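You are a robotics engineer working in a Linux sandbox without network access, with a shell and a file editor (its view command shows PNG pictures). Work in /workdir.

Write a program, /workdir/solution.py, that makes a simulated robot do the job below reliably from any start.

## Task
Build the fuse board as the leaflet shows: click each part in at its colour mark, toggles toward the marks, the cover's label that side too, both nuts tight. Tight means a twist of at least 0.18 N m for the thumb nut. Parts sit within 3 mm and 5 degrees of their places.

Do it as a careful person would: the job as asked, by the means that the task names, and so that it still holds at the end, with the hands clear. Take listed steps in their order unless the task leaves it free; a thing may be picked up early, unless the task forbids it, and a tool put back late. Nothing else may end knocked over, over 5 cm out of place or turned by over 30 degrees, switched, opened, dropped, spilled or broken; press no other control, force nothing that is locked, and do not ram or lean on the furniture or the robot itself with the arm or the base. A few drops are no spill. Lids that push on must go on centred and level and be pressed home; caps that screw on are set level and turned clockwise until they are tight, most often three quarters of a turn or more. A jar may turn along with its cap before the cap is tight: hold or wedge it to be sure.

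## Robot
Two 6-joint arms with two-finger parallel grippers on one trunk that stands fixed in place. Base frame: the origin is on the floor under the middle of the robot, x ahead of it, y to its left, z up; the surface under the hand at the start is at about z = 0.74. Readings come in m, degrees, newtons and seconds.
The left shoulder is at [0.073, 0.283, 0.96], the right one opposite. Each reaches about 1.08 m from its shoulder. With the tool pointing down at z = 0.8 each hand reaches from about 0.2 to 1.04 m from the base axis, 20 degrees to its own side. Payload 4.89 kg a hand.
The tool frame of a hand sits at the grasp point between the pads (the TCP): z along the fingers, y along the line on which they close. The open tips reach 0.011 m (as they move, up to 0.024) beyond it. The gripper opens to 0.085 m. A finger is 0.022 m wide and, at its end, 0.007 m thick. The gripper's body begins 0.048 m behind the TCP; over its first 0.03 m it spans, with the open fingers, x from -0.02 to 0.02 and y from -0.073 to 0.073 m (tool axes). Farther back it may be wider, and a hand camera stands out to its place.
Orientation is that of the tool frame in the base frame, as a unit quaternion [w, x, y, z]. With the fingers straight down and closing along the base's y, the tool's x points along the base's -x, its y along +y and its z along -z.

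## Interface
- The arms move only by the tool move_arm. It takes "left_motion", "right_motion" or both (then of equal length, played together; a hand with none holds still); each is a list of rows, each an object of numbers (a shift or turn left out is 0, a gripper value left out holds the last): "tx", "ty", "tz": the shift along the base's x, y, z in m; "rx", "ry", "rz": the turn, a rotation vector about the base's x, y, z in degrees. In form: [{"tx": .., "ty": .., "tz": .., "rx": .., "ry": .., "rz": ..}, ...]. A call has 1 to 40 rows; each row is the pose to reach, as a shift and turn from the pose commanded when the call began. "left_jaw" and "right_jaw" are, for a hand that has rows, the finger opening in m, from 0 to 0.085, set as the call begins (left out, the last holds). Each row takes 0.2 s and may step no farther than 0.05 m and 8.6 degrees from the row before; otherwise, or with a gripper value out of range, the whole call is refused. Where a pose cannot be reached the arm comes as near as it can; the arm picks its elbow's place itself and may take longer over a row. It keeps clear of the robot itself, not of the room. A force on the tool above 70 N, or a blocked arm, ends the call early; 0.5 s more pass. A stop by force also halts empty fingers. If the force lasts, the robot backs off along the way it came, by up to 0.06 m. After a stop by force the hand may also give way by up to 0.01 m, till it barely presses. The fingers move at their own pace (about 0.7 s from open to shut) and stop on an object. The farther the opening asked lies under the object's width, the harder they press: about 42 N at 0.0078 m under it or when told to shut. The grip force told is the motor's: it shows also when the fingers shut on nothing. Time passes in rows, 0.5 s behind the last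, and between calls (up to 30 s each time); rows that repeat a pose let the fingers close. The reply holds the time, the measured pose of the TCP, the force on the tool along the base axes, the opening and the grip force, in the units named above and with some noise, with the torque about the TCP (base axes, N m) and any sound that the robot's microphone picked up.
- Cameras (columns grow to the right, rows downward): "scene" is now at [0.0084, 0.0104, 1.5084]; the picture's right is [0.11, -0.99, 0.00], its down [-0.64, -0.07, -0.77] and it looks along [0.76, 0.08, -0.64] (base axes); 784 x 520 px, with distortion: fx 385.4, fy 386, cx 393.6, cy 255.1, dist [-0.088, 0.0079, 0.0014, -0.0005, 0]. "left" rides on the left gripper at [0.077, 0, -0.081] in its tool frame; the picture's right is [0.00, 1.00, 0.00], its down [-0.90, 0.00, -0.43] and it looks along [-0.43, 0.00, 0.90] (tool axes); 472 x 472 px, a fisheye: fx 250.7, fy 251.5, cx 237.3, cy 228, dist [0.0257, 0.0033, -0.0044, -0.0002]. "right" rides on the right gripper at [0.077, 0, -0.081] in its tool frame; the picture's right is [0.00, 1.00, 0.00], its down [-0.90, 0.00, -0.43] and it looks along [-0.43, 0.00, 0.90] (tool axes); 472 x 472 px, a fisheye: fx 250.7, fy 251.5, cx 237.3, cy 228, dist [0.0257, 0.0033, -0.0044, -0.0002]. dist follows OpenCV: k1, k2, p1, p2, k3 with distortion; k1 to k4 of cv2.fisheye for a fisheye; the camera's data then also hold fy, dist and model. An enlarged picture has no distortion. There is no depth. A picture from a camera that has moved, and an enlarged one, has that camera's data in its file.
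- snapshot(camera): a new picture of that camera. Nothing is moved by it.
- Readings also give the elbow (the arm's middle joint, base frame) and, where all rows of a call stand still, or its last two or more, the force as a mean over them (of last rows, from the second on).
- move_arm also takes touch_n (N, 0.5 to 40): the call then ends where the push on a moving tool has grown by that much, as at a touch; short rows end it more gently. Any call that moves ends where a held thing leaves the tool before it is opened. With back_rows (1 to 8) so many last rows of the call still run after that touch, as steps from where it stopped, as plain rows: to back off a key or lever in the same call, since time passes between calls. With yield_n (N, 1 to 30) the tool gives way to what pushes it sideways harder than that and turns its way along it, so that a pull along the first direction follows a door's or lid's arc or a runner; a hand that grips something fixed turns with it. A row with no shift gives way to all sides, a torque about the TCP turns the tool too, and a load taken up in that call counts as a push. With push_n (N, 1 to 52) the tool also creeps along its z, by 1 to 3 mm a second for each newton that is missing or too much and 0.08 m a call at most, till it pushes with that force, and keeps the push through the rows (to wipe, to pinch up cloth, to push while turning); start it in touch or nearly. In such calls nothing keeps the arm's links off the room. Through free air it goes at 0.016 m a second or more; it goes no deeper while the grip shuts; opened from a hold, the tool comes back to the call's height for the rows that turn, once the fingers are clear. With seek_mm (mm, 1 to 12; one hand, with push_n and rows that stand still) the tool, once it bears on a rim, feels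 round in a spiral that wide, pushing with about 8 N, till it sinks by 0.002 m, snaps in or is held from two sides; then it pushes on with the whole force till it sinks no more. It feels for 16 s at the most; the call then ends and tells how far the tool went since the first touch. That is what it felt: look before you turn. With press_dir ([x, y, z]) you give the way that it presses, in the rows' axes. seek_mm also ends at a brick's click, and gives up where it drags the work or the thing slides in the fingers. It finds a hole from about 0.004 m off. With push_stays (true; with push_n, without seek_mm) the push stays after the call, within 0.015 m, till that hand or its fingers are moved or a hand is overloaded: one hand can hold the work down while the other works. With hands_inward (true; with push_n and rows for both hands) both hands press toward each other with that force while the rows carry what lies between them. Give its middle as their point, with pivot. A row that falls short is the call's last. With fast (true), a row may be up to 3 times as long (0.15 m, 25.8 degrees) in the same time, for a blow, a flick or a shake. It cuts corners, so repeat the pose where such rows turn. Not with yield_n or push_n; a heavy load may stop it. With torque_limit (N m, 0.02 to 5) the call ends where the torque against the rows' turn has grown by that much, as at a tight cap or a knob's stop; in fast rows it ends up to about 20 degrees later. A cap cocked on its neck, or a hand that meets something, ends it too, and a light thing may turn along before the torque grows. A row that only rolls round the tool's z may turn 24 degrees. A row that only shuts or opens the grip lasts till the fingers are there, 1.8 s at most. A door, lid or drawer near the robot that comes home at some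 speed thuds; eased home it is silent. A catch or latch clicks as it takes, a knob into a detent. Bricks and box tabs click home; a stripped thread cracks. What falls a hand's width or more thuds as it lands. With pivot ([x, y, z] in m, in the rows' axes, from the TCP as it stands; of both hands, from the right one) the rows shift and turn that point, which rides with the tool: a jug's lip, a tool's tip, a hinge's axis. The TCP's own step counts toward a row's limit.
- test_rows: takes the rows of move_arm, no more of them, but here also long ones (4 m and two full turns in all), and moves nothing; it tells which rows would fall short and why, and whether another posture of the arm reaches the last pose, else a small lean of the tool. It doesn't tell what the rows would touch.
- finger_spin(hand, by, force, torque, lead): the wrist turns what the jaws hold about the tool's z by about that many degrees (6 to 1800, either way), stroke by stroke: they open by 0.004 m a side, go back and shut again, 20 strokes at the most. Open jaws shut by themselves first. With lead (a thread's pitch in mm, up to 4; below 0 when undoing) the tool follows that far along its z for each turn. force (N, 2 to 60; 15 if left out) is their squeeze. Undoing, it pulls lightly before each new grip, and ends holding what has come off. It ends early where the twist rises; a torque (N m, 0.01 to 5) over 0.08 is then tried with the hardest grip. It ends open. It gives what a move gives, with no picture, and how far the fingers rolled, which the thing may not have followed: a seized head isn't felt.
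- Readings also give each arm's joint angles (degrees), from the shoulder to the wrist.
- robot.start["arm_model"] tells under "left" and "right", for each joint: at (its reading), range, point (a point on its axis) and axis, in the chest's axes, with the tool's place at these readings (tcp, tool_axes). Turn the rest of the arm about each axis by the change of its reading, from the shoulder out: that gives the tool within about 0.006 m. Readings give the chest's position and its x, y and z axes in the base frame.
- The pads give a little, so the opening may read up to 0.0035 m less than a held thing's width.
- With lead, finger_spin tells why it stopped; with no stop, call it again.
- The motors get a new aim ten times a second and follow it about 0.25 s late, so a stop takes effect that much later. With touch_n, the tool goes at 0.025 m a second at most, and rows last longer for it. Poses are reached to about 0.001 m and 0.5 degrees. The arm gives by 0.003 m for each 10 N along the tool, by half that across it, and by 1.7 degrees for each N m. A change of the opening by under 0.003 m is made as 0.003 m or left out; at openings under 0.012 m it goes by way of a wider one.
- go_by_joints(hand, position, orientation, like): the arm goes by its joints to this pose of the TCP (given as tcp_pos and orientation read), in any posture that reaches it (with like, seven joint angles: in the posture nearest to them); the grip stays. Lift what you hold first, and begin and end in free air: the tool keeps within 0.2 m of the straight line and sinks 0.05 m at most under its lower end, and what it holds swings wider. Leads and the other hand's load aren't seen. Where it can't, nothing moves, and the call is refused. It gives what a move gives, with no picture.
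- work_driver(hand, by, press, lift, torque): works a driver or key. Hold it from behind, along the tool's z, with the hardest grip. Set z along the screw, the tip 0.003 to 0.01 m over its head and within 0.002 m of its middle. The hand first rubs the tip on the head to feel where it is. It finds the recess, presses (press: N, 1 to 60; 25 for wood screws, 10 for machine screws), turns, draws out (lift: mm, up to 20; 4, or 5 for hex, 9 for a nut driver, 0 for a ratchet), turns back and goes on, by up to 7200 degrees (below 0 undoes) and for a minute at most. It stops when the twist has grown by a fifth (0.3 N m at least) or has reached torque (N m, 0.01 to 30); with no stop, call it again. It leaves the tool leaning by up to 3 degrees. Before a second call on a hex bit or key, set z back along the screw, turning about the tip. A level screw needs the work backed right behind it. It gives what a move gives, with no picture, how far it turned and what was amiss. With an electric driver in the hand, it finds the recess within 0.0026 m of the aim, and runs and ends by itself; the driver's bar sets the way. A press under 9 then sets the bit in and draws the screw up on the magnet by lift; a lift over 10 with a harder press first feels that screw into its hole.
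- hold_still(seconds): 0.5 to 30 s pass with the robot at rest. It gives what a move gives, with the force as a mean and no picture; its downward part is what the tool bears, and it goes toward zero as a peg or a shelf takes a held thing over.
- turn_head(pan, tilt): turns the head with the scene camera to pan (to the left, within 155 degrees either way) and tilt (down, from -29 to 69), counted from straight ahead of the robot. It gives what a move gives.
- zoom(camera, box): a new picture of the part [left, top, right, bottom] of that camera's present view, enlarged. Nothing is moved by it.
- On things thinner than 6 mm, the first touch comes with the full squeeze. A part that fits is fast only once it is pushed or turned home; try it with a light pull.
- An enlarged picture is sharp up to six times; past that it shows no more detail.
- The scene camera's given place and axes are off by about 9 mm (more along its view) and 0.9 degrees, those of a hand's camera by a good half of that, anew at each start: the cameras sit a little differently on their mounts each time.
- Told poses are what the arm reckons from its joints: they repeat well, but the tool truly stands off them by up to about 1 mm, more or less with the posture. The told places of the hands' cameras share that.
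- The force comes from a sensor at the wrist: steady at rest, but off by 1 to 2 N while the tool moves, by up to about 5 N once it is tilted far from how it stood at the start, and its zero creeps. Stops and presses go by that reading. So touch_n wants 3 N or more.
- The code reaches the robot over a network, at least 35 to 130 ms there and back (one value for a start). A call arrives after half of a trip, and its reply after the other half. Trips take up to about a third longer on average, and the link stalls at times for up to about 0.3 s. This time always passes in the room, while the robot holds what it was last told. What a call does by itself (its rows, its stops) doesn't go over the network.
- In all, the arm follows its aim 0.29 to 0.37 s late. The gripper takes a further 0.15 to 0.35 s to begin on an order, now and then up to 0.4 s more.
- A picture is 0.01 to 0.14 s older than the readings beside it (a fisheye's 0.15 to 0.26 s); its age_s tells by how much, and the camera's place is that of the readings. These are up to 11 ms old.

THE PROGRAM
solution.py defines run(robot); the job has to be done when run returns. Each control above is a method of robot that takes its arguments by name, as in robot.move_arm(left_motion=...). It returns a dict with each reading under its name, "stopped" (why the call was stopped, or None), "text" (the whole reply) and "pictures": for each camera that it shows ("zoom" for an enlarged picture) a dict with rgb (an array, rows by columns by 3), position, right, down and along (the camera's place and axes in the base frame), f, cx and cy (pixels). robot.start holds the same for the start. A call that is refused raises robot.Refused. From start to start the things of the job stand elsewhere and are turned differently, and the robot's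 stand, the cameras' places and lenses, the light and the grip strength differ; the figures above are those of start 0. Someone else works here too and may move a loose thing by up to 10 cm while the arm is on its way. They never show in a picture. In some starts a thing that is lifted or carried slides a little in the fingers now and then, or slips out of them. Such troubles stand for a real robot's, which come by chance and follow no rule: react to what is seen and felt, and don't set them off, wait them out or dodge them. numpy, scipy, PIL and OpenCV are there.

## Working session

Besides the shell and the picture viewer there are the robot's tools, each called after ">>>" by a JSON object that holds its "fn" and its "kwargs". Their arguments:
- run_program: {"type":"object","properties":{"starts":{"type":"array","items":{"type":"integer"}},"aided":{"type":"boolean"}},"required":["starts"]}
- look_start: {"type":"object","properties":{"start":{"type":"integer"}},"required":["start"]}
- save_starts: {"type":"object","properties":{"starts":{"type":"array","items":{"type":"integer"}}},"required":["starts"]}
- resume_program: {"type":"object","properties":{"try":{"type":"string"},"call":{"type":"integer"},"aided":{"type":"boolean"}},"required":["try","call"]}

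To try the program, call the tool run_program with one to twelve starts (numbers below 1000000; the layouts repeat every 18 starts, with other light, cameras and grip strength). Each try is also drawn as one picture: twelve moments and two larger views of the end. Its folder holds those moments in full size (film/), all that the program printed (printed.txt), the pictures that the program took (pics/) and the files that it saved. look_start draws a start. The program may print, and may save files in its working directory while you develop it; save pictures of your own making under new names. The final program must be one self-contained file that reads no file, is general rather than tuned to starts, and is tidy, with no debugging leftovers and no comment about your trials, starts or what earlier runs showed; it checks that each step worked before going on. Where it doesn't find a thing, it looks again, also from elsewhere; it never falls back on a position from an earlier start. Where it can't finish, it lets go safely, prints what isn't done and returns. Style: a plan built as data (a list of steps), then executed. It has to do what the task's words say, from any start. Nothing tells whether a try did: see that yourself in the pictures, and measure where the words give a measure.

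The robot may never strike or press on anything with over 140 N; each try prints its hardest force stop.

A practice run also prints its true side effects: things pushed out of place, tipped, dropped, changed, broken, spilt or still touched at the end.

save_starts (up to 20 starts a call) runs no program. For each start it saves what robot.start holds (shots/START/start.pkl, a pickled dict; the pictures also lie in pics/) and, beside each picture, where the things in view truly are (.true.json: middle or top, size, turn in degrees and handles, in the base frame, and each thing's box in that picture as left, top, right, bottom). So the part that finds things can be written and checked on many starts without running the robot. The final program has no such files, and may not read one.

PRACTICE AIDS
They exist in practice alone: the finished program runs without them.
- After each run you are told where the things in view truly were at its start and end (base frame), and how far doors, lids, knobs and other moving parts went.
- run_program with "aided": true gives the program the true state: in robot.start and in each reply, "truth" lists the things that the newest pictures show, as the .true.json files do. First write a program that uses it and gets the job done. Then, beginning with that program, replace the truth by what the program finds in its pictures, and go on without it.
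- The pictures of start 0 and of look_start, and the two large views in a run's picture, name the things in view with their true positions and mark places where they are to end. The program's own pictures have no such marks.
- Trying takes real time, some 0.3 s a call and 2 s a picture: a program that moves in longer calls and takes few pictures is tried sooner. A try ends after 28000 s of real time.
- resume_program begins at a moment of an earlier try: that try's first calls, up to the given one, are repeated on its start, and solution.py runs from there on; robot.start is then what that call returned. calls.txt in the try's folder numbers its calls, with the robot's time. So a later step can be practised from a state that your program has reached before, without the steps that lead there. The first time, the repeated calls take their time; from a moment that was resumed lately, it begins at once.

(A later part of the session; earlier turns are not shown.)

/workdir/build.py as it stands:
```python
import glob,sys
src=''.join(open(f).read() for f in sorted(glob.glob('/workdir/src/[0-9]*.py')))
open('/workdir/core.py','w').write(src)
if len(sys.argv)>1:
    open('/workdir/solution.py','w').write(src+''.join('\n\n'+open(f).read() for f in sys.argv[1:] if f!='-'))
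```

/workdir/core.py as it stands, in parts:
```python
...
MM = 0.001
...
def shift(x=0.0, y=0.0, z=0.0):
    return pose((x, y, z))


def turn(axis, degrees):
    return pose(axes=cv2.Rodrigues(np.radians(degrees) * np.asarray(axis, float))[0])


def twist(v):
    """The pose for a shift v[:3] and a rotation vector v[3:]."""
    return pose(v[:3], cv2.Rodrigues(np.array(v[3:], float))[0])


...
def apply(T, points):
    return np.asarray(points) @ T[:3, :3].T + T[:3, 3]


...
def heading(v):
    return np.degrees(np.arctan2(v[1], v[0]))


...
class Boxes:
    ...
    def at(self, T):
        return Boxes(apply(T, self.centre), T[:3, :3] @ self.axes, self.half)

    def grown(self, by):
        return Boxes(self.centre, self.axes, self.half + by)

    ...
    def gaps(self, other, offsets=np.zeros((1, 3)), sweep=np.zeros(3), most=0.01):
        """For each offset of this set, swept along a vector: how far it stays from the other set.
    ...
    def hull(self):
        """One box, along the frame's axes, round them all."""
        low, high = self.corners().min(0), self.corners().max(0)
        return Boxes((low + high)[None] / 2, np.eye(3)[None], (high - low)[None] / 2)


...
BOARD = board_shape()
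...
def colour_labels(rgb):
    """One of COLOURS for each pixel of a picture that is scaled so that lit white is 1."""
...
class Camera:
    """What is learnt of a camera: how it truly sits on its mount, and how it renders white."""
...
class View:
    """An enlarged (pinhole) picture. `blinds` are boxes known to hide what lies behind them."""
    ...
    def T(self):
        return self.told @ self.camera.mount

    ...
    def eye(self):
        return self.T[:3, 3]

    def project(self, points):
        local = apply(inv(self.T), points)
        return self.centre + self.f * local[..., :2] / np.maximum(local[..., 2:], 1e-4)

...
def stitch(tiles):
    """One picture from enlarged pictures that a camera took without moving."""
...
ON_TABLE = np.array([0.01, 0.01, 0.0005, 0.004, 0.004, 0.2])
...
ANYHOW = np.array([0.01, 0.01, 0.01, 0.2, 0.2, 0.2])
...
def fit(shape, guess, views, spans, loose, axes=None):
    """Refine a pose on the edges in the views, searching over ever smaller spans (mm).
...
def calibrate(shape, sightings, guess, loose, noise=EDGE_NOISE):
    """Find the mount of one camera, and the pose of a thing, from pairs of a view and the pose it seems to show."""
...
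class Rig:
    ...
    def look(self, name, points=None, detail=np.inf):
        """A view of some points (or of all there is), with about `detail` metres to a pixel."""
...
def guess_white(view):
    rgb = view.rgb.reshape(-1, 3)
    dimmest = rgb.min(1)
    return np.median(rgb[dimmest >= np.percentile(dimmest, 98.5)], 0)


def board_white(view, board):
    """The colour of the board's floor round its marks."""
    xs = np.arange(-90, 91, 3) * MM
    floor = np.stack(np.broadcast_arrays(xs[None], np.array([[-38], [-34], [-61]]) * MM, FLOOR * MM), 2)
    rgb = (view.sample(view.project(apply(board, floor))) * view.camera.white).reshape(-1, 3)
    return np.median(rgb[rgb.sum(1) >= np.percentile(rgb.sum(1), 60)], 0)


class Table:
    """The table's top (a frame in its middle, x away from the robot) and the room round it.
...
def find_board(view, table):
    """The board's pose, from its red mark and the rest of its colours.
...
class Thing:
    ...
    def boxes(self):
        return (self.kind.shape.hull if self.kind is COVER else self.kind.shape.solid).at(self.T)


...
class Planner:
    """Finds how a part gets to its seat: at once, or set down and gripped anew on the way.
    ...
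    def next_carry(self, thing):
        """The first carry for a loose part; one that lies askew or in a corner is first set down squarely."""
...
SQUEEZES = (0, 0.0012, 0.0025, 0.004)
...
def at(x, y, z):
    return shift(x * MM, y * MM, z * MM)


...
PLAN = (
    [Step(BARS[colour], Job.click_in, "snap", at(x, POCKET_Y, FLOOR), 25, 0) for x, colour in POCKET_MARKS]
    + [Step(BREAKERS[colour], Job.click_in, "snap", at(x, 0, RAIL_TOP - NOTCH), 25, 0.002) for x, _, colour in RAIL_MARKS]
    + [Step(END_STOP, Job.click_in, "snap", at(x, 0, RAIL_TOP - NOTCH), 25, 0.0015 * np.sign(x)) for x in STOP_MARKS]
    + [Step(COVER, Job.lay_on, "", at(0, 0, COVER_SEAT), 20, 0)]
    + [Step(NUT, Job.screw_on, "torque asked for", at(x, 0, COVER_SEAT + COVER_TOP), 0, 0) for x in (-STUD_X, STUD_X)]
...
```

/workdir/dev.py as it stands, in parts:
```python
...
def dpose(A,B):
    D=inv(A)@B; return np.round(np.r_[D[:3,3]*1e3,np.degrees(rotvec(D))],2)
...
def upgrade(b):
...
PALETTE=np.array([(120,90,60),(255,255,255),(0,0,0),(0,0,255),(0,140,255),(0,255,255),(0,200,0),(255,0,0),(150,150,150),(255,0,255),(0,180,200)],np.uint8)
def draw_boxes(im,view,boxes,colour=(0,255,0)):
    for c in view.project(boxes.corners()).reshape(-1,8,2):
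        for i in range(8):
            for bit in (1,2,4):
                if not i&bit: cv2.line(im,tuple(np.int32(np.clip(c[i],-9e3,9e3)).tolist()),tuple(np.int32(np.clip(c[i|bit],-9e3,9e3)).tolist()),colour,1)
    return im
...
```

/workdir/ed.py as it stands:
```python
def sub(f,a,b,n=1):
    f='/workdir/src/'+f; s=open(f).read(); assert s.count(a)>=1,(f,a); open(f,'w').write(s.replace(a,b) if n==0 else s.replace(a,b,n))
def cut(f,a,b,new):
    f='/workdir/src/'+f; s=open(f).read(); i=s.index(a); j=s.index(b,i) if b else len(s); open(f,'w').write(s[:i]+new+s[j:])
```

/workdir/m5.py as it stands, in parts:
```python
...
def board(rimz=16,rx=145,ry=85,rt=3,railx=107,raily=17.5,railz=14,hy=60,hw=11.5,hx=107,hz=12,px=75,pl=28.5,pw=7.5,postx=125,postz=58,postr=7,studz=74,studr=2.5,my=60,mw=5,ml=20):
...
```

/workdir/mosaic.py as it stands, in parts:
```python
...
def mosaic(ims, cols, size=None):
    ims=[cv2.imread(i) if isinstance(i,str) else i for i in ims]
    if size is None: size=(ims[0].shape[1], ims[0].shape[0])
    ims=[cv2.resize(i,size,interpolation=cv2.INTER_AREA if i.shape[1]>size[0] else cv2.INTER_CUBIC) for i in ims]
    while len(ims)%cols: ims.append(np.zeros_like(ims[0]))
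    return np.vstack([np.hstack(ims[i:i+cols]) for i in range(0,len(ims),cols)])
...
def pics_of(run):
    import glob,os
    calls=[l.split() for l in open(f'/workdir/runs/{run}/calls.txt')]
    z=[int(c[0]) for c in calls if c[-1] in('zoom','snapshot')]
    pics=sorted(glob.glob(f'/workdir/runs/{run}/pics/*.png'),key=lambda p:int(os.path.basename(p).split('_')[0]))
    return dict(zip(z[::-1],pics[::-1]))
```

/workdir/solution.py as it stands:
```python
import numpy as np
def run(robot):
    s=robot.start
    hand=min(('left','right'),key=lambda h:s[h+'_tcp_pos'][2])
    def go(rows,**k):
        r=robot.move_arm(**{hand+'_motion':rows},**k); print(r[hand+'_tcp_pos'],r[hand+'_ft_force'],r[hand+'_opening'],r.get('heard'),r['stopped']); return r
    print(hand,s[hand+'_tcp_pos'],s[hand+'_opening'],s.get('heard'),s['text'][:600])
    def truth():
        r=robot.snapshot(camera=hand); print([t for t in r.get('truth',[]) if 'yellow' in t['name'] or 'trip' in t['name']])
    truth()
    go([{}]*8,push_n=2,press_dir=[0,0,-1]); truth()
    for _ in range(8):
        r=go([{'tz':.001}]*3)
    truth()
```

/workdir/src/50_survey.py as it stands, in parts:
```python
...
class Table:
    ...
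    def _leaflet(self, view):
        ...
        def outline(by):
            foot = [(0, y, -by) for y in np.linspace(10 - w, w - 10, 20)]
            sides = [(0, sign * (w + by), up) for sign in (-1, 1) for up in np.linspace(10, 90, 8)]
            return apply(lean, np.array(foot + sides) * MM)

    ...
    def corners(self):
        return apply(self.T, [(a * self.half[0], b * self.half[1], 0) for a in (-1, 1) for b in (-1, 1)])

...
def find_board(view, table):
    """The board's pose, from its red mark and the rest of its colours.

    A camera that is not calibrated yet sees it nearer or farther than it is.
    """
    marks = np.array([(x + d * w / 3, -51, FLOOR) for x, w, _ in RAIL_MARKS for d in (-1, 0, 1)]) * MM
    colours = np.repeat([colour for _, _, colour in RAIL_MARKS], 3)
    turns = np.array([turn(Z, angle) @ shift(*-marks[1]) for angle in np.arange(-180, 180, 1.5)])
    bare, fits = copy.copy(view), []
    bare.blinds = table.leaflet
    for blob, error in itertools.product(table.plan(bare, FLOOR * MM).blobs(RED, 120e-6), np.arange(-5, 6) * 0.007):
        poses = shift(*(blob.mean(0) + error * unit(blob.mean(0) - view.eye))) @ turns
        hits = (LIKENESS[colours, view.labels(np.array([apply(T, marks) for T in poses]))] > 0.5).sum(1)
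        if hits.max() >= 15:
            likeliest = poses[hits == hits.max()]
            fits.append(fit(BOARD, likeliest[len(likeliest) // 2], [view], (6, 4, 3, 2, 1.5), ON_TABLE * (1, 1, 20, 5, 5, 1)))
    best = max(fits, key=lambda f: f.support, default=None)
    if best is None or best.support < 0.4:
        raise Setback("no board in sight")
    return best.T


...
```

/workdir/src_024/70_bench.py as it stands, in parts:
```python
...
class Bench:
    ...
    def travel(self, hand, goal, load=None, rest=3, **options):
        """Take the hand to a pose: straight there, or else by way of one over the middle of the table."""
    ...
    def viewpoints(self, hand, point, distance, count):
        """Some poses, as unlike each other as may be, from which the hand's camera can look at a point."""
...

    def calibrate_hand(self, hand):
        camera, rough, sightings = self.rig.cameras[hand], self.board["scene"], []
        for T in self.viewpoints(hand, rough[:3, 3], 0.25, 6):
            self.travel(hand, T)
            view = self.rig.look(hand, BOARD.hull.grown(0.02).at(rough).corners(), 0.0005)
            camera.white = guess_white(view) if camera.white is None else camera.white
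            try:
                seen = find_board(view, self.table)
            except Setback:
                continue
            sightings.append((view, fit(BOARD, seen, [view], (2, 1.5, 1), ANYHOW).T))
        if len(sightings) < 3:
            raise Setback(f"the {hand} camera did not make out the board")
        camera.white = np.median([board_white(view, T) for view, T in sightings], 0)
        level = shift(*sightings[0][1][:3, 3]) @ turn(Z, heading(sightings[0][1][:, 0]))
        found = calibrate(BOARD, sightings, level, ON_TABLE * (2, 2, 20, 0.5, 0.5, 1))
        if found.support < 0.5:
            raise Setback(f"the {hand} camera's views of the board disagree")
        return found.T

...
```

```bash
cd /workdir && python3 build.py - && cat > t36.py <<'E'
from dev import *
import json,glob,time,mosaic,sys
rng=np.random.default_rng(int(sys.argv[1]))
runs=[p.split('/')[1] for p in sorted(glob.glob('runs/0*/')) if p.split('/')[1][:3] in('015','016','018','022','024')][int(sys.argv[1])::2]
for run in runs:
    P=mosaic.pics_of(run); groups=[]
    for n in sorted(P):
        if n>90 or 'zoom' not in P[n]: continue
        d=json.load(open(P[n][:-3]+'json')); d['rgb']=cv2.imread(P[n])[...,::-1]
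        if groups and groups[-1][-1][0]==n-1 and len(groups)>1 or (len(groups)==2 and groups[-1][-1][0]==n-1): groups[-1].append((n,d))
        else: groups.append([(n,d)])
    def view(g,cam,E):
        v=View(stitch([d for _,d in g]),cam); v.told=v.told@E; return v
    def err(s,a): return twist(np.r_[rng.normal(size=3)*s,rng.normal(size=3)*np.radians(a)])
    out=[]
    scene=Camera('scene'); E=err(np.array([.01,.01,.025]),1.)
    try:
        wide=view(groups[0],scene,E); scene.white=guess_white(wide); table=Table(wide,.74); rough=find_board(view(groups[1],scene,E),table)
    except Setback as e: print(run,'SCENE',e,dpose(np.eye(4),E)); continue
    B=[]
    for hand,gs in (('right',groups[2:8]),('left',groups[8:14])):
        res=[]
        for E in (np.eye(4),err(np.array([.008,.008,.016]),.9)):
            cam=Camera(hand); S=[]
            for g in gs:
                v=view(g,cam,E)
                if cam.white is None: cam.white=guess_white(v)
                try: T=find_board(v,table)
                except Setback: continue
                S.append((v,fit(BOARD,T,[v],(2,1.5,1),ANYHOW).T))
            if len(S)<3: res.append(None); continue
            cam.white=np.median([board_white(v,T) for v,T in S],0)
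            level = shift(*S[0][1][:3, 3]) @ turn(Z, heading(S[0][1][:, 0]))
            f=calibrate(BOARD,S,level,ON_TABLE*(2,2,20,.5,.5,1)); res.append((f,len(S),cam.mount))
        if None in res: out.append(f'{hand} FAIL {dpose(np.eye(4),E)}'); continue
        out.append(f"{hand[0]} n{res[0][1]}/{res[1][1]} s{res[1][0].support:.2f} m{np.round(res[1][2][:3,3]*1e3)} d{dpose(res[0][0].T,res[1][0].T)[:3].round(1)}")
    print(run[4:],'rough',np.round((rough[:3,3]-res[0][0].T[:3,3])*1e3) if res[0] else '',*out,flush=True)
E
(OMP_NUM_THREADS=1 timeout 570 python3 t36.py 0 >v/o0.txt 2>&1 & OMP_NUM_THREADS=1 timeout 570 python3 t36.py 1 >v/o1.txt 2>&1; wait); cat v/o0.txt v/o1.txt | sed 's/  */ /g; s/\. / /g' | cut -c1-170
```

```text
start20 rough [15 13 1.] r n6/6 s0.96 m[-14 -5 7.] d[ 0 -0 0.] l n6/6 s0.93 m[18 6 23.] d[0 0 0.]
start24 rough [11 21 25.] r n6/6 s0.96 m[-6 -6 16.] d[-0 -0 0.] l n6/6 s0.97 m[ 8 -6 2.] d[-0 -0 -0.]
start33 rough [29 31 10.] r n6/6 s0.97 m[-4 -8 -9.] d[ 0 -0 -0.] l n6/6 s0.95 m[-14 -11 1.] d[ 0 -0 -0.]
start40 rough [ 4 25 28.] r n6/6 s0.97 m[ 5 6 -25.] d[-0 0 -0.] l n6/6 s0.96 m[-18 -12 -16.] d[ 0 0 -0.]
016_start48 SCENE no leaflet in sight [10.04 -6.18 45.55 -1.32 -0.66 0.94]
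start55 rough [-28 -11 -33.] r n6/6 s0.94 m[10 -8 -8.] d[0 0 0.] l n6/6 s0.96 m[ 1 -19 16.] d[0 0 0.]
start101 rough [-50 -19 15.] r n6/6 s0.96 m[ 3 9 -12.] d[ 0 0 -0.] l n6/6 s0.92 m[21 2 14.] d[-0 -0 0.]
start104 rough [ 45 -10 -11.] r n6/6 s0.95 m[-13 -2 -5.] d[ 0 0 -0.] l n6/6 s0.98 m[14 -1 17.] d[-0 -0 -0.]
start116 rough [ 1 -34 0.] r n6/6 s0.97 m[ 18 -15 -12.] d[-0 0 -0.] l n6/6 s0.95 m[-5 4 27.] d[0 0 0.]
start59 rough [-28 -2 -6.] r n6/6 s0.93 m[-2 -4 17.] d[-0 -0 0.] l n6/6 s0.96 m[ 5 3 -33.] d[ 0 0 -0.]
start63 rough [ 0 -34 -17.] r n6/6 s0.97 m[-8 2 23.] d[ 0 -0 0.] l n6/6 s0.96 m[ -2 4 -16.] d[ 0 0 -0.]
start68 rough [-34 44 -16.] r n6/6 s0.96 m[-6 -3 6.] d[-0 -0 0.] l n6/6 s0.96 m[ 6 -0 13.] d[ 0 -0 0.]
start198 rough [-11 7 -18.] r n6/6 s0.96 m[ -7 -16 -1.] d[ 0 -0 0.] l n6/6 s0.94 m[ 3 4 34.] d[-0 0 0.]
start200 rough [ 8 9 32.] r n6/6 s0.92 m[ 6 8 10.] d[-0 -0 -0.] l n6/6 s0.95 m[10 10 28.] d[-0 -0 0.]
start202 rough [ -2 -57 -15.] r n6/6 s0.97 m[ 8 -24 10.] d[-0 -0 0.] l n6/6 s0.93 m[ -8 10 -18.] d[ 0 0 -0.]
start22 rough [-18 -1 -26.] r n6/6 s0.96 m[ 7 -8 -4.] d[-0 -0 -0.] l n6/6 s0.96 m[ 3 4 -1.] d[-0 0 0.]
start29 rough [ 3 -9 -5.] r n6/6 s0.94 m[23 16 1.] d[ 0 0 -0.] l n6/6 s0.88 m[-19 12 10.] d[-0 -0 -0.]
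start34 rough [ 8 18 -7.] r n6/6 s0.94 m[-3 3 -5.] d[-0 -0 -0.] l n6/6 s0.92 m[-3 -5 -7.] d[-0 -0 0.]
start47 rough [32 2 19.] r n6/6 s0.96 m[ 1 -6 21.] d[ 0 -0 0.] l n6/6 s0.96 m[-5 -3 29.] d[ 0 -0 0.]
start51 rough [10 23 6.] r n6/6 s0.97 m[-0 -1 -7.] d[ 0 0 -0.] l n6/6 s0.95 m[-4 -3 3.] d[ 0 -0 0.]
start57 rough [-13 -20 -12.] r n6/6 s0.96 m[-1 -4 26.] d[ 0 -0 0.] l n6/6 s0.96 m[ 4 -5 -11.] d[-0 0 -0.]
start102 rough [-23 -11 -11.] r n6/6 s0.95 m[6 5 1.] d[ 0 -0 0.] l n6/4 s0.96 m[-12 10 49.] d[-0 -0 -0.]
start106 rough [-27 16 5.] r n6/6 s0.95 m[ 7 1 -0.] d[-0 -0 -0.] l n6/6 s0.97 m[-2 8 16.] d[ 0 -0 0.]
start122 rough [-21 -5 23.] r n6/6 s0.96 m[-7 8 20.] d[ 0 -0 -0.] l n6/5 s0.38 m[10 -4 39.] d[-1.9 -1 3.3]
start62 rough [ 20 -27 4.] r n6/6 s0.97 m[ 2 5 -9.] d[-0 -0 0.] l n6/6 s0.96 m[17 -9 4.] d[-0 -0 0.]
start66 rough [ 59 -29 48.] r n6/6 s0.97 m[ 1 5 29.] d[-0 0 0.] l n6/6 s0.95 m[-10 25 1.] d[ 0 -0 -0.]
start71 rough [70 25 7.] r n6/6 s0.97 m[15 2 23.] d[ 0 -0 0.] l n6/6 s0.96 m[-2 -1 0.] d[0 0 0.]
start199 rough [-6 13 22.] r n6/6 s0.96 m[ 1 1 16.] d[ 0 -0 0.] l n6/6 s0.95 m[10 5 -6.] d[-0 0 -0.]
start201 rough [-6 7 34.] r n6/6 s0.96 m[ -4 3 -13.] d[ 0 -0 -0.] l n6/6 s0.95 m[15 -8 -2.] d[ 0 -0 0.]
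start203 rough [ 20 15 -12.] r n6/6 s0.92 m[-5 5 8.] d[ 0 -0 0.] l n6/6 s0.95 m[ 1 10 1.] d[0 0 0.]
```

```bash
cd /workdir && python3 - <<'E'
from ed import *
sub('50_survey.py','sides = [(0, sign * (w + by), up)','sides = [(0, sign * (w + 2 * by), up)')
cut('70_bench.py','    def calibrate_hand','        if len(sightings) < 3:','''    def calibrate_hand(self, hand):
        camera, rough, fits = self.rig.cameras[hand], self.board["scene"], []
        for T in self.viewpoints(hand, rough[:3, 3], 0.25, 6):
            self.travel(hand, T)
            view = self.rig.look(hand, BOARD.hull.grown(0.02).at(rough).corners(), 0.0005)
            camera.white = guess_white(view) if camera.white is None else camera.white
            try:
                seen = find_board(view, self.table)
            except Setback:
                continue
            fits.append((view, fit(BOARD, seen, [view], (2, 1.5, 1), ANYHOW)))
        sightings = [(view, found.T) for view, found in fits if found.support > 0.75 * max(f.support for _, f in fits)]
''')
sub('50_survey.py','np.arange(-5, 6) * 0.007','np.arange(-6, 7) * 0.007')
E
python3 build.py && cat > t37.py <<'E'
from dev import *
import json,glob,time,mosaic,sys,core_old23 as old
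rng=np.random.default_rng(int(sys.argv[1]))
runs=[p.split('/')[1] for p in sorted(glob.glob('runs/0*/')) if p.split('/')[1][:3] in('015','016','018','022','024')][int(sys.argv[1])::2]
for run in runs:
    P=mosaic.pics_of(run); groups=[]
    for n in sorted(P):
        if n>30 or 'zoom' not in P[n]: continue
        d=json.load(open(P[n][:-3]+'json')); d['rgb']=cv2.imread(P[n])[...,::-1]
        if len(groups)>1 and groups[-1][-1][0]==n-1: groups[-1].append((n,d))
        else: groups.append([(n,d)])
    def view(g,cam,E):
        v=View(stitch([d for _,d in g]),cam); v.told=v.told@E; return v
    scene=Camera('scene'); wide=view(groups[0],scene,np.eye(4)); scene.white=guess_white(wide)
    a,b=Table(wide,.74),old.Table(wide,.74); out=[np.round((a.leaflet.centre[0]-b.leaflet.centre[0])[:2]*1e3)]
    for k in range(8):
        E=twist(np.r_[rng.normal(size=2)*.01,(-.04,.04)[k%2],rng.normal(size=3)*np.radians(1)])
        try: wide=view(groups[0],scene,E); table=Table(wide,.74); find_board(view(groups[1],scene,E),table); out.append('.')
        except Setback as e: out.append(f'{e} {dpose(np.eye(4),E)[2:4]}')
    print(run[4:],*out,flush=True)
E
(OMP_NUM_THREADS=1 timeout 570 python3 t37.py 0 >v/o0.txt 2>&1 & OMP_NUM_THREADS=1 timeout 570 python3 t37.py 1 >v/o1.txt 2>&1; wait); cat v/o0.txt v/o1.txt | sed 's/  */ /g; s/\. /./g' | cut -c1-170
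```

```text
start20 [-0.6.] ........
start24 [ 0.-4.] ........
start33 [-0.-8.] ........
start40 [ 4.-1.] ........
start48 [ 6.-6.] ........
start55 [0.2.] ........
start101 [-0.2.] ........
start104 [0.3.] ........
start116 [0.0.] ........
Traceback (most recent call last):
 File "/workdir/t37.py", line 15, in <module>
 a,b=Table(wide,.74),old.Table(wide,.74); out=[np.round((a.leaflet.centre[0]-b.leaflet.centre[0])[:2]*1e3)]
 ~~~~~^^^^^^^^^^
 File "/workdir/core.py", line 1014, in __init__
 sheet, w = self._leaflet(view), self.LEAFLET_WIDTH / 2
 ~~~~~~~~~~~~~^^^^^^
 File "/workdir/core.py", line 1043, in _leaflet
 raise Setback("no leaflet in sight")
core.Setback: no leaflet in sight
start22 [ 1.-3.] ........
start29 [0.6.] ........
start34 [0.1.] ........
start47 [ 8.-6.] ........
start51 [ 2.-2.] ........
start57 [-0.4.] ........
start102 [ 0.-4.] ........
start106 [ 3.-4.] ........
start122 [-0.8.] ........
start62 [-0.-9.] ........
start66 [-0.-2.] ........
start71 [-4.-8.] ........
start199 [ 0.-10.] ........
start201 [0.8.] ........
Traceback (most recent call last):
 File "/workdir/t37.py", line 15, in <module>
 a,b=Table(wide,.74),old.Table(wide,.74); out=[np.round((a.leaflet.centre[0]-b.leaflet.centre[0])[:2]*1e3)]
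 ~~~~~^^^^^^^^^^
 File "/workdir/core.py", line 1014, in __init__
 sheet, w = self._leaflet(view), self.LEAFLET_WIDTH / 2
 ~~~~~~~~~~~~~^^^^^^
 File "/workdir/core.py", line 1043, in _leaflet
 raise Setback("no leaflet in sight")
core.Setback: no leaflet in sight
```

```bash
cd /workdir && cat > t38.py <<'E'
from dev import *
import json,glob,time,mosaic,sys,core_old23 as old
ims=[]
for run in ('022_start59','024_start203'):
    P=mosaic.pics_of(run); n=min(n for n in P if 'zoom' in P[n])
    d=json.load(open(P[n][:-3]+'json')); d['rgb']=cv2.imread(P[n])[...,::-1]
    scene=Camera('scene'); wide=View(stitch([d]),scene); scene.white=guess_white(wide)
    b=old.Table(wide,.74); im=wide.rgb[...,::-1].astype(np.uint8).copy(); draw_boxes(im,wide,b.leaflet); draw_boxes(im,wide,b.top,(0,0,255))
    ims.append(np.hstack([im,PALETTE[colour_labels(wide.rgb/scene.white)]])[50:380])
cv2.imwrite('v/a.png',np.vstack([i[:,:1560] for i in ims]))
E
python3 t38.py
```

```text
(no output)
```

View /workdir/v/a.png

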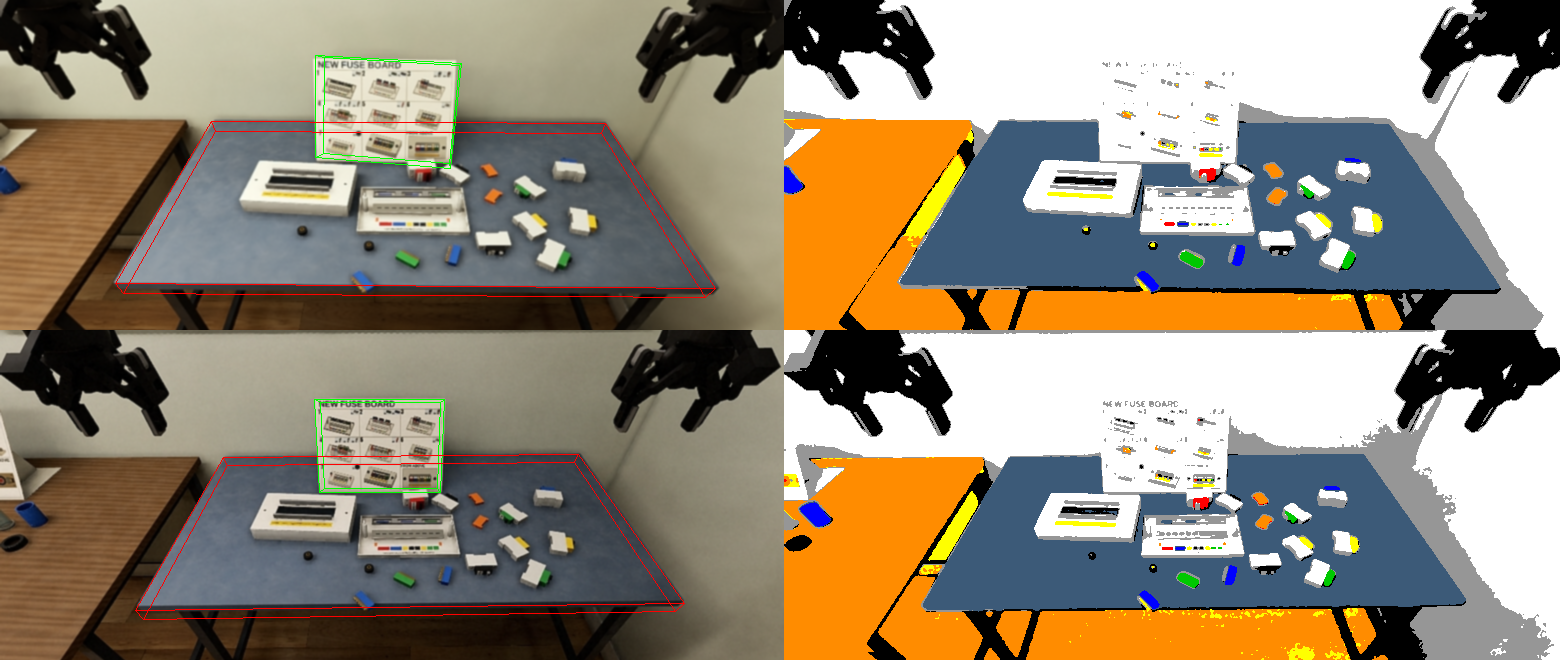

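```bash
cd /workdir && cat > t39.py <<'E'
from dev import *
import json,glob,time,mosaic,sys,core_old23 as old
rng=np.random.default_rng(1)
def leaflet(self, view, variant):
        w, lean = self.LEAFLET_WIDTH / 2, turn(Y, self.LEAFLET_LEAN)
        is_table = colour_labels(view.rgb / view.camera.white) == TABLE
        def outline(by):
            foot = [(0, y, -by) for y in np.linspace(10 - w, w - 10, 20)]
            if variant==0: sides = [(0, sign * (w + by), up) for sign in (-1, 1) for up in np.linspace(10, 90, 8)]
            if variant==1: sides = [(0, sign * (w + by+np.sign(by)*more), up) for sign in (-1, 1) for up in np.linspace(10, 90, 4) for more in (0,8)]
            if variant==2: sides = [(0, sign * (w + by+np.sign(by)*more), up) for sign in (-1, 1) for up in np.linspace(10, 90, 4) for more in (0,6,12)]
            return apply(lean, np.array(foot + sides) * MM)
        def count(points, places):
            pixels = np.clip(view.project(apply(self.T, points + places[:, None])).round(), 0, view.size - 1).astype(int)
            return is_table[pixels[..., 1], pixels[..., 0]].sum(1)
        centre, middle, score = np.array([self.half[0] / 2, 0, 0]), 0, 0
        for step, reach, angles in ((12 * MM, (16, 40), range(-20, 21, 4)), (2 * MM, (8, 8), range(-3, 4))):
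            places = centre + step * np.array([(i, j, 0) for i in range(-reach[0], reach[0] + 1) for j in range(-reach[1], reach[1] + 1)])
            band, angles = 1.5 * step / MM + 3, middle + np.array(angles)
            scores = np.array([count(apply(turn(Z, a), outline(band)), places) - 3 * count(apply(turn(Z, a), outline(-band)), places) for a in angles])
            score = scores.max()
            rows, columns = np.nonzero(scores == score)
            middle, centre = np.median(angles[rows]), np.median(places[columns], 0)
        return score,centre,middle
Table._leaflet=lambda s,v:np.eye(4)
runs=[p.split('/')[1] for p in sorted(glob.glob('runs/0*/')) if p.split('/')[1][:3] in('015','016','018','022','024')][int(sys.argv[1])::2]
for run in runs:
    P=mosaic.pics_of(run); n=min(n for n in P if 'zoom' in P[n])
    d=json.load(open(P[n][:-3]+'json')); d['rgb']=cv2.imread(P[n])[...,::-1]
    scene=Camera('scene'); R=[]
    for k in range(7):
        wide=View(stitch([d]),scene); scene.white=guess_white(wide)
        if k: wide.told=wide.told@twist(np.r_[rng.normal(size=2)*.01,(-.04,.04)[k%2],rng.normal(size=3)*np.radians(1)])
        t=Table(wide,.74); R.append([leaflet(t,wide,v) for v in range(3)])
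    print(run[9:],int(run[9:])%18,*[f"| {R[0][v][0]} min{min(r[v][0] for r in R)} dev{max(np.linalg.norm(r[v][1]-R[0][0][1]) for r in R)*1e3:.0f} a{R[0][v][2]:.0f}" for v in range(3)],flush=True)
E
(OMP_NUM_THREADS=1 timeout 570 python3 t39.py 0 >v/o0.txt 2>&1 & OMP_NUM_THREADS=1 timeout 570 python3 t39.py 1 >v/o1.txt 2>&1; wait); cat v/o0.txt v/o1.txt | sort -n -k2 | cut -c1-170
```

```text
198 0 | 33 min10 dev25 a3 | 33 min19 dev25 a3 | 41 min24 dev25 a3
199 1 | 28 min26 dev26 a0 | 28 min26 dev40 a0 | 35 min31 dev38 a0
55 1 | 36 min13 dev29 a0 | 36 min20 dev11 a0 | 44 min25 dev16 a0
20 2 | 17 min17 dev53 a3 | 19 min19 dev43 a3 | 25 min25 dev52 a3
200 2 | 27 min17 dev19 a-1 | 31 min23 dev32 a0 | 37 min31 dev15 a0
201 3 | 24 min15 dev41 a5 | 27 min17 dev41 a5 | 35 min25 dev41 a5
57 3 | 31 min15 dev23 a4 | 31 min16 dev21 a4 | 39 min22 dev26 a4
202 4 | 26 min22 dev21 a2 | 28 min23 dev21 a2 | 36 min27 dev21 a2
22 4 | 28 min18 dev32 a1 | 29 min19 dev32 a1 | 37 min27 dev32 a1
40 4 | 22 min22 dev24 a0 | 22 min22 dev28 a0 | 26 min19 dev63 a0
203 5 | 24 min16 dev22 a-1 | 25 min16 dev26 a-2 | 32 min22 dev24 a-1
59 5 | 23 min2 dev25 a-7 | 15 min3 dev25 a-5 | 32 min6 dev25 a-1
24 6 | 28 min27 dev18 a2 | 30 min27 dev18 a1 | 36 min31 dev18 a2
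116 8 | 21 min6 dev27 a2 | 25 min6 dev27 a1 | 33 min13 dev27 a1
62 8 | 18 min1 dev34 a3 | 20 min4 dev34 a2 | 27 min12 dev34 a3
63 9 | 27 min16 dev18 a-3 | 32 min16 dev16 a-4 | 40 min20 dev16 a-4
101 11 | 29 min21 dev25 a0 | 30 min21 dev25 a1 | 38 min28 dev15 a1
29 11 | 32 min21 dev14 a1 | 32 min24 dev14 a1 | 40 min32 dev14 a1
47 11 | 24 min17 dev28 a2 | 24 min19 dev54 a2 | 28 min23 dev54 a2
102 12 | 25 min-1 dev26 a1 | 25 min7 dev21 a1 | 33 min3 dev25 a1
48 12 | 33 min1 dev11 a5 | 33 min10 dev32 a5 | 41 min18 dev32 a5
66 12 | 16 min16 dev41 a2 | 16 min16 dev37 a2 | 20 min20 dev37 a2
104 14 | 16 min16 dev23 a3 | 20 min20 dev22 a3 | 28 min28 dev22 a3
122 14 | 27 min13 dev29 a-1 | 31 min16 dev29 a-1 | 38 min24 dev29 a-1
68 14 | 17 min13 dev20 a0 | 20 min16 dev49 a-3 | 28 min24 dev52 a-3
33 15 | 25 min8 dev44 a-4 | 28 min10 dev44 a-4 | 35 min15 dev44 a-4
51 15 | 34 min13 dev29 a-5 | 33 min11 dev27 a-4 | 41 min18 dev27 a-4
106 16 | 31 min23 dev23 a-1 | 31 min23 dev22 a-2 | 39 min29 dev22 a-2
34 16 | 29 min5 dev17 a-5 | 29 min8 dev16 a-5 | 37 min15 dev23 a-5
71 17 | 24 min16 dev47 a-1 | 28 min16 dev51 a-2 | 35 min24 dev25 a-3
```

```bash
cd /workdir && python3 - <<'E'
s=open('t39.py').read()
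s=s.replace("((12 * MM, (16, 40), range(-20, 21, 4)), (2 * MM, (8, 8), range(-3, 4)))","((12 * MM, (16, 40), range(-20, 21, 4)), (5 * MM, (10, 10), range(-8, 9, 2)), (2 * MM, (10, 10), range(-4, 5)))")
open('t39.py','w').write(s)
E
(OMP_NUM_THREADS=1 timeout 570 python3 t39.py 0 >v/o0.txt 2>&1 & OMP_NUM_THREADS=1 timeout 570 python3 t39.py 1 >v/o1.txt 2>&1; wait); cat v/o0.txt v/o1.txt | sort -n -k2 | cut -c1-170
```

```text
198 0 | 33 min12 dev30 a2 | 33 min19 dev18 a2 | 41 min24 dev28 a2
199 1 | 28 min28 dev27 a0 | 32 min28 dev27 a1 | 38 min31 dev39 a0
55 1 | 36 min16 dev29 a0 | 36 min20 dev13 a0 | 44 min25 dev12 a0
20 2 | 27 min27 dev36 a0 | 31 min27 dev35 a1 | 38 min31 dev35 a0
200 2 | 27 min26 dev23 a-1 | 31 min27 dev37 a-1 | 38 min31 dev37 a-2
201 3 | 26 min18 dev33 a4 | 28 min20 dev33 a3 | 36 min28 dev33 a2
57 3 | 32 min17 dev16 a3 | 32 min17 dev14 a3 | 40 min25 dev31 a3
202 4 | 28 min22 dev21 a2 | 29 min23 dev22 a1 | 37 min27 dev21 a1
22 4 | 30 min21 dev29 a-0 | 30 min18 dev28 a1 | 38 min26 dev28 a1
40 4 | 22 min22 dev25 a0 | 23 min22 dev25 a-0 | 27 min26 dev36 a-1
203 5 | 25 min18 dev15 a-2 | 25 min18 dev15 a-2 | 33 min22 dev10 a-2
59 5 | 24 min12 dev30 a-0 | 24 min13 dev30 a0 | 32 min16 dev43 a0
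24 6 | 28 min28 dev20 a2 | 32 min28 dev20 a2 | 39 min32 dev20 a0
116 8 | 33 min19 dev29 a-0 | 33 min19 dev29 a-1 | 41 min26 dev29 a-1
62 8 | 29 min17 dev41 a-1 | 31 min17 dev28 a0 | 39 min20 dev24 a0
63 9 | 30 min18 dev13 a-4 | 34 min27 dev12 a-5 | 42 min31 dev18 a-5
101 11 | 30 min21 dev34 a1 | 30 min21 dev35 a1 | 38 min28 dev37 a1
29 11 | 33 min25 dev13 a-0 | 33 min28 dev13 a0 | 41 min36 dev13 a0
47 11 | 24 min23 dev33 a2 | 24 min24 dev36 a2 | 28 min28 dev39 a1
102 12 | 34 min12 dev38 a5 | 34 min17 dev37 a5 | 42 min23 dev35 a5
48 12 | 33 min12 dev31 a5 | 33 min15 dev29 a5 | 41 min22 dev30 a5
66 12 | 27 min26 dev35 a5 | 28 min26 dev33 a4 | 34 min30 dev39 a4
104 14 | 35 min24 dev29 a1 | 35 min27 dev29 a0 | 43 min31 dev19 a0
122 14 | 27 min10 dev28 a-1 | 32 min16 dev30 a0 | 40 min24 dev30 a0
68 14 | 35 min16 dev52 a-1 | 36 min16 dev50 a-1 | 44 min24 dev52 a-1
33 15 | 30 min16 dev35 a-4 | 34 min16 dev32 a-5 | 42 min22 dev35 a-5
51 15 | 34 min13 dev30 a-5 | 34 min13 dev30 a-4 | 42 min21 dev30 a-4
106 16 | 31 min26 dev26 a0 | 31 min25 dev26 a0 | 39 min28 dev23 a0
34 16 | 32 min18 dev19 a-1 | 33 min18 dev18 a-3 | 41 min26 dev17 a-3
71 17 | 24 min15 dev55 a-1 | 28 min21 dev56 a-1 | 35 min27 dev56 a-2
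```

```bash
cd /workdir && python3 - <<'E'
from ed import *
sub('50_survey.py','''            sides = [(0, sign * (w + 2 * by), up) for sign in (-1, 1) for up in np.linspace(10, 90, 8)]
''','''            sides = [(0, sign * (w + by + np.sign(by) * more), up)
                     for sign, more, up in itertools.product((-1, 1), (0, 6, 12), np.linspace(10, 90, 4))]
''')
sub('50_survey.py','''        for step, reach, angles in ((12 * MM, (16, 40), range(-20, 21, 4)), (2 * MM, (8, 8), range(-3, 4))):
''','''        for step, reach, angles in ((12 * MM, (16, 40), range(-20, 21, 4)), (5 * MM, (10, 10), range(-8, 9, 2)),
                                    (2 * MM, (10, 10), range(-4, 5))):
''')
E
python3 build.py - && cp solution.py sol_027.py && rm -rf src_027 && cp -r src src_027 && awk 'length>130' solution.py | wc -l && (OMP_NUM_THREADS=1 timeout 570 python3 t37.py 0 >v/o0.txt 2>&1 & OMP_NUM_THREADS=1 timeout 570 python3 t37.py 1 >v/o1.txt 2>&1; wait); cat v/o0.txt v/o1.txt | sed 's/  */ /g; s/\. /./g' | cut -c1-170 | tr '\n' ' '
```

```text
0
start20 [-15.6.] ........ start24 [-6.-5.] ........ start33 [ -8.-10.] ........ start40 [3.1.] ........ start48 [-1.-1.] ........ start55 [1.0.] ........ start101 [-4.1.] ........ start104 [-12.0.] ........ start116 [-10.-4.] ........ start59 [6.8.] ........ start63 [-4.-6.] ........ start68 [-8.-1.] ........ start198 [-5.-0.] ........ start200 [-7.-9.] ........ start202 [-3.-2.] ........ start22 [-3.-2.] ........ start29 [-5.4.] ........ start34 [1.9.] ........ start47 [ 1.-0.] ........ start51 [-2.0.] ........ start57 [-6.1.] ........ start102 [-5.1.] ........ start106 [1.1.] ........ start122 [-12.8.] ........ start62 [-14.-13.] ........ start66 [-16.14.] ........ start71 [-5.-7.] ........ start199 [-11.-7.] ........ start201 [-6.4.]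 ........ start203 [-5.-2.] ........ 
```

```bash
cd /workdir && cat > t40.py <<'E'
from dev import *
import json,glob,time,mosaic,sys
runs=[p.split('/')[1] for p in sorted(glob.glob('runs/0*/')) if p.split('/')[1][:3] in('013','015','016','022','023') and glob.glob(p+'ck*.pkl')][int(sys.argv[1])::2]
for run in runs:
    c=sorted(glob.glob(f'runs/{run}/ck*.pkl'))[0]; job=pickle.load(open(c,'rb'))[0]; b=upgrade(job.bench); b.mishaps=[]
    for t in b.loose: t.askew=getattr(t,'askew',False)
    P=mosaic.pics_of(run); n=min(n for n in P if 'zoom' in P[n])
    d=json.load(open(P[n][:-3]+'json')); d['rgb']=cv2.imread(P[n])[...,::-1]
    wide=View(stitch([d]),job.rig.cameras['scene']); old=b.table.leaflet.centre[0]
    b.table=Table(wide,b.table.z); new=b.table.leaflet.centre[0]
    gap=lambda t: t.boxes.gaps(b.table.leaflet,np.zeros((1,3)),most=.05)[0]
    near=sorted(b.loose,key=gap)[:2]; o=[]
    for t in near:
        step=next(s for s in PLAN if s.kind is t.kind)
        sq=next((q for q in SQUEEZES if Planner(b,step,t,squeeze=q).next_carry(t)),None)
        o.append(f'{t.kind.name[:6]} {gap(t)*1e3:.0f} sq{sq}')
    print(int(run[9:])%18,run[9:],np.round(old[:2]*1e3).astype(int),np.round(new[:2]*1e3).astype(int),*o,flush=True)
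E
(OMP_NUM_THREADS=1 timeout 570 python3 t40.py 0 >v/o0.txt 2>&1 & OMP_NUM_THREADS=1 timeout 570 python3 t40.py 1 >v/o1.txt 2>&1; wait); cat v/o0.txt v/o1.txt | sort -n | sed 's/  */ /g' | cut -c1-120
```

```text
1 55 [1000 50] [997 50] main s 32 sq0 green 45 sq0
2 2 [1126 97] [1126 96] black 29 sq0 main s 50 sq0
2 20 [1127 103] [1127 99] black 32 sq0 main s 50 sq0
3 57 [1123 -54] [1111 -49] main s 27 sq0 black 40 sq0
3 75 [1119 -49] [1120 -49] main s 36 sq0 black 48 sq0
4 22 [1145 102] [1146 102] main s 20 sq0 green 23 sq0
4 4 [1145 106] [1146 106] main s 22 sq0 green 27 sq0
4 40 [1153 91] [1148 98] main s 19 sq0 green 21 sq0
5 59 [1095 30] [1090 29] main s 12 sq0 black 13 sq0
5 59 [1096 30] [1097 32] main s 22 sq0 black 24 sq0
6 24 [1128 -85] [1119 -81] green 45 sq0 main s 50 sq0
6 6 [1119 -89] [1121 -89] green 46 sq0 main s 50 sq0
7 7 [1069 -6] [1070 -6] green 45 sq0 main s 50 sq0
8 62 [1117 26] [1106 24] green 41 sq0 main s 47 sq0
9 63 [1129 -177] [1124 -180] end st 43 sq0 trip s 50 sq0
9 9 [1134 -186] [1122 -180] end st 41 sq0 trip s 50 sq0
10 82 [ 935 -208] [ 937 -208] black 47 sq0 main s 50 sq0
11 29 [ 976 -176] [ 973 -173] black 25 sq0 yellow 31 sq0
11 47 [ 984 -168] [ 982 -170] black 36 sq0 main s 44 sq0
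12 48 [1113 -32] [1115 -31] earth 27 sq0 main s 50 sq0
12 66 [1134 -47] [1121 -39] earth 37 sq0 main s 50 sq0
14 68 [1041 -9] [1040 -12] yellow 36 sq0 main s 50 sq0
14 68 [1048 1] [1037 -12] yellow 34 sq0 main s 50 sq0
15 33 [ 975 -188] [ 969 -188] main s 46 sq0 green 49 sq0
15 51 [ 976 -180] [ 967 -187] main s 39 sq0 green 47 sq0
16 34 [993 106] [994 107] green 16 sq0 main s 50 sq0
17 71 [1084 -38] [1071 -36] yellow 24 sq0 trip s 50 sq0
```

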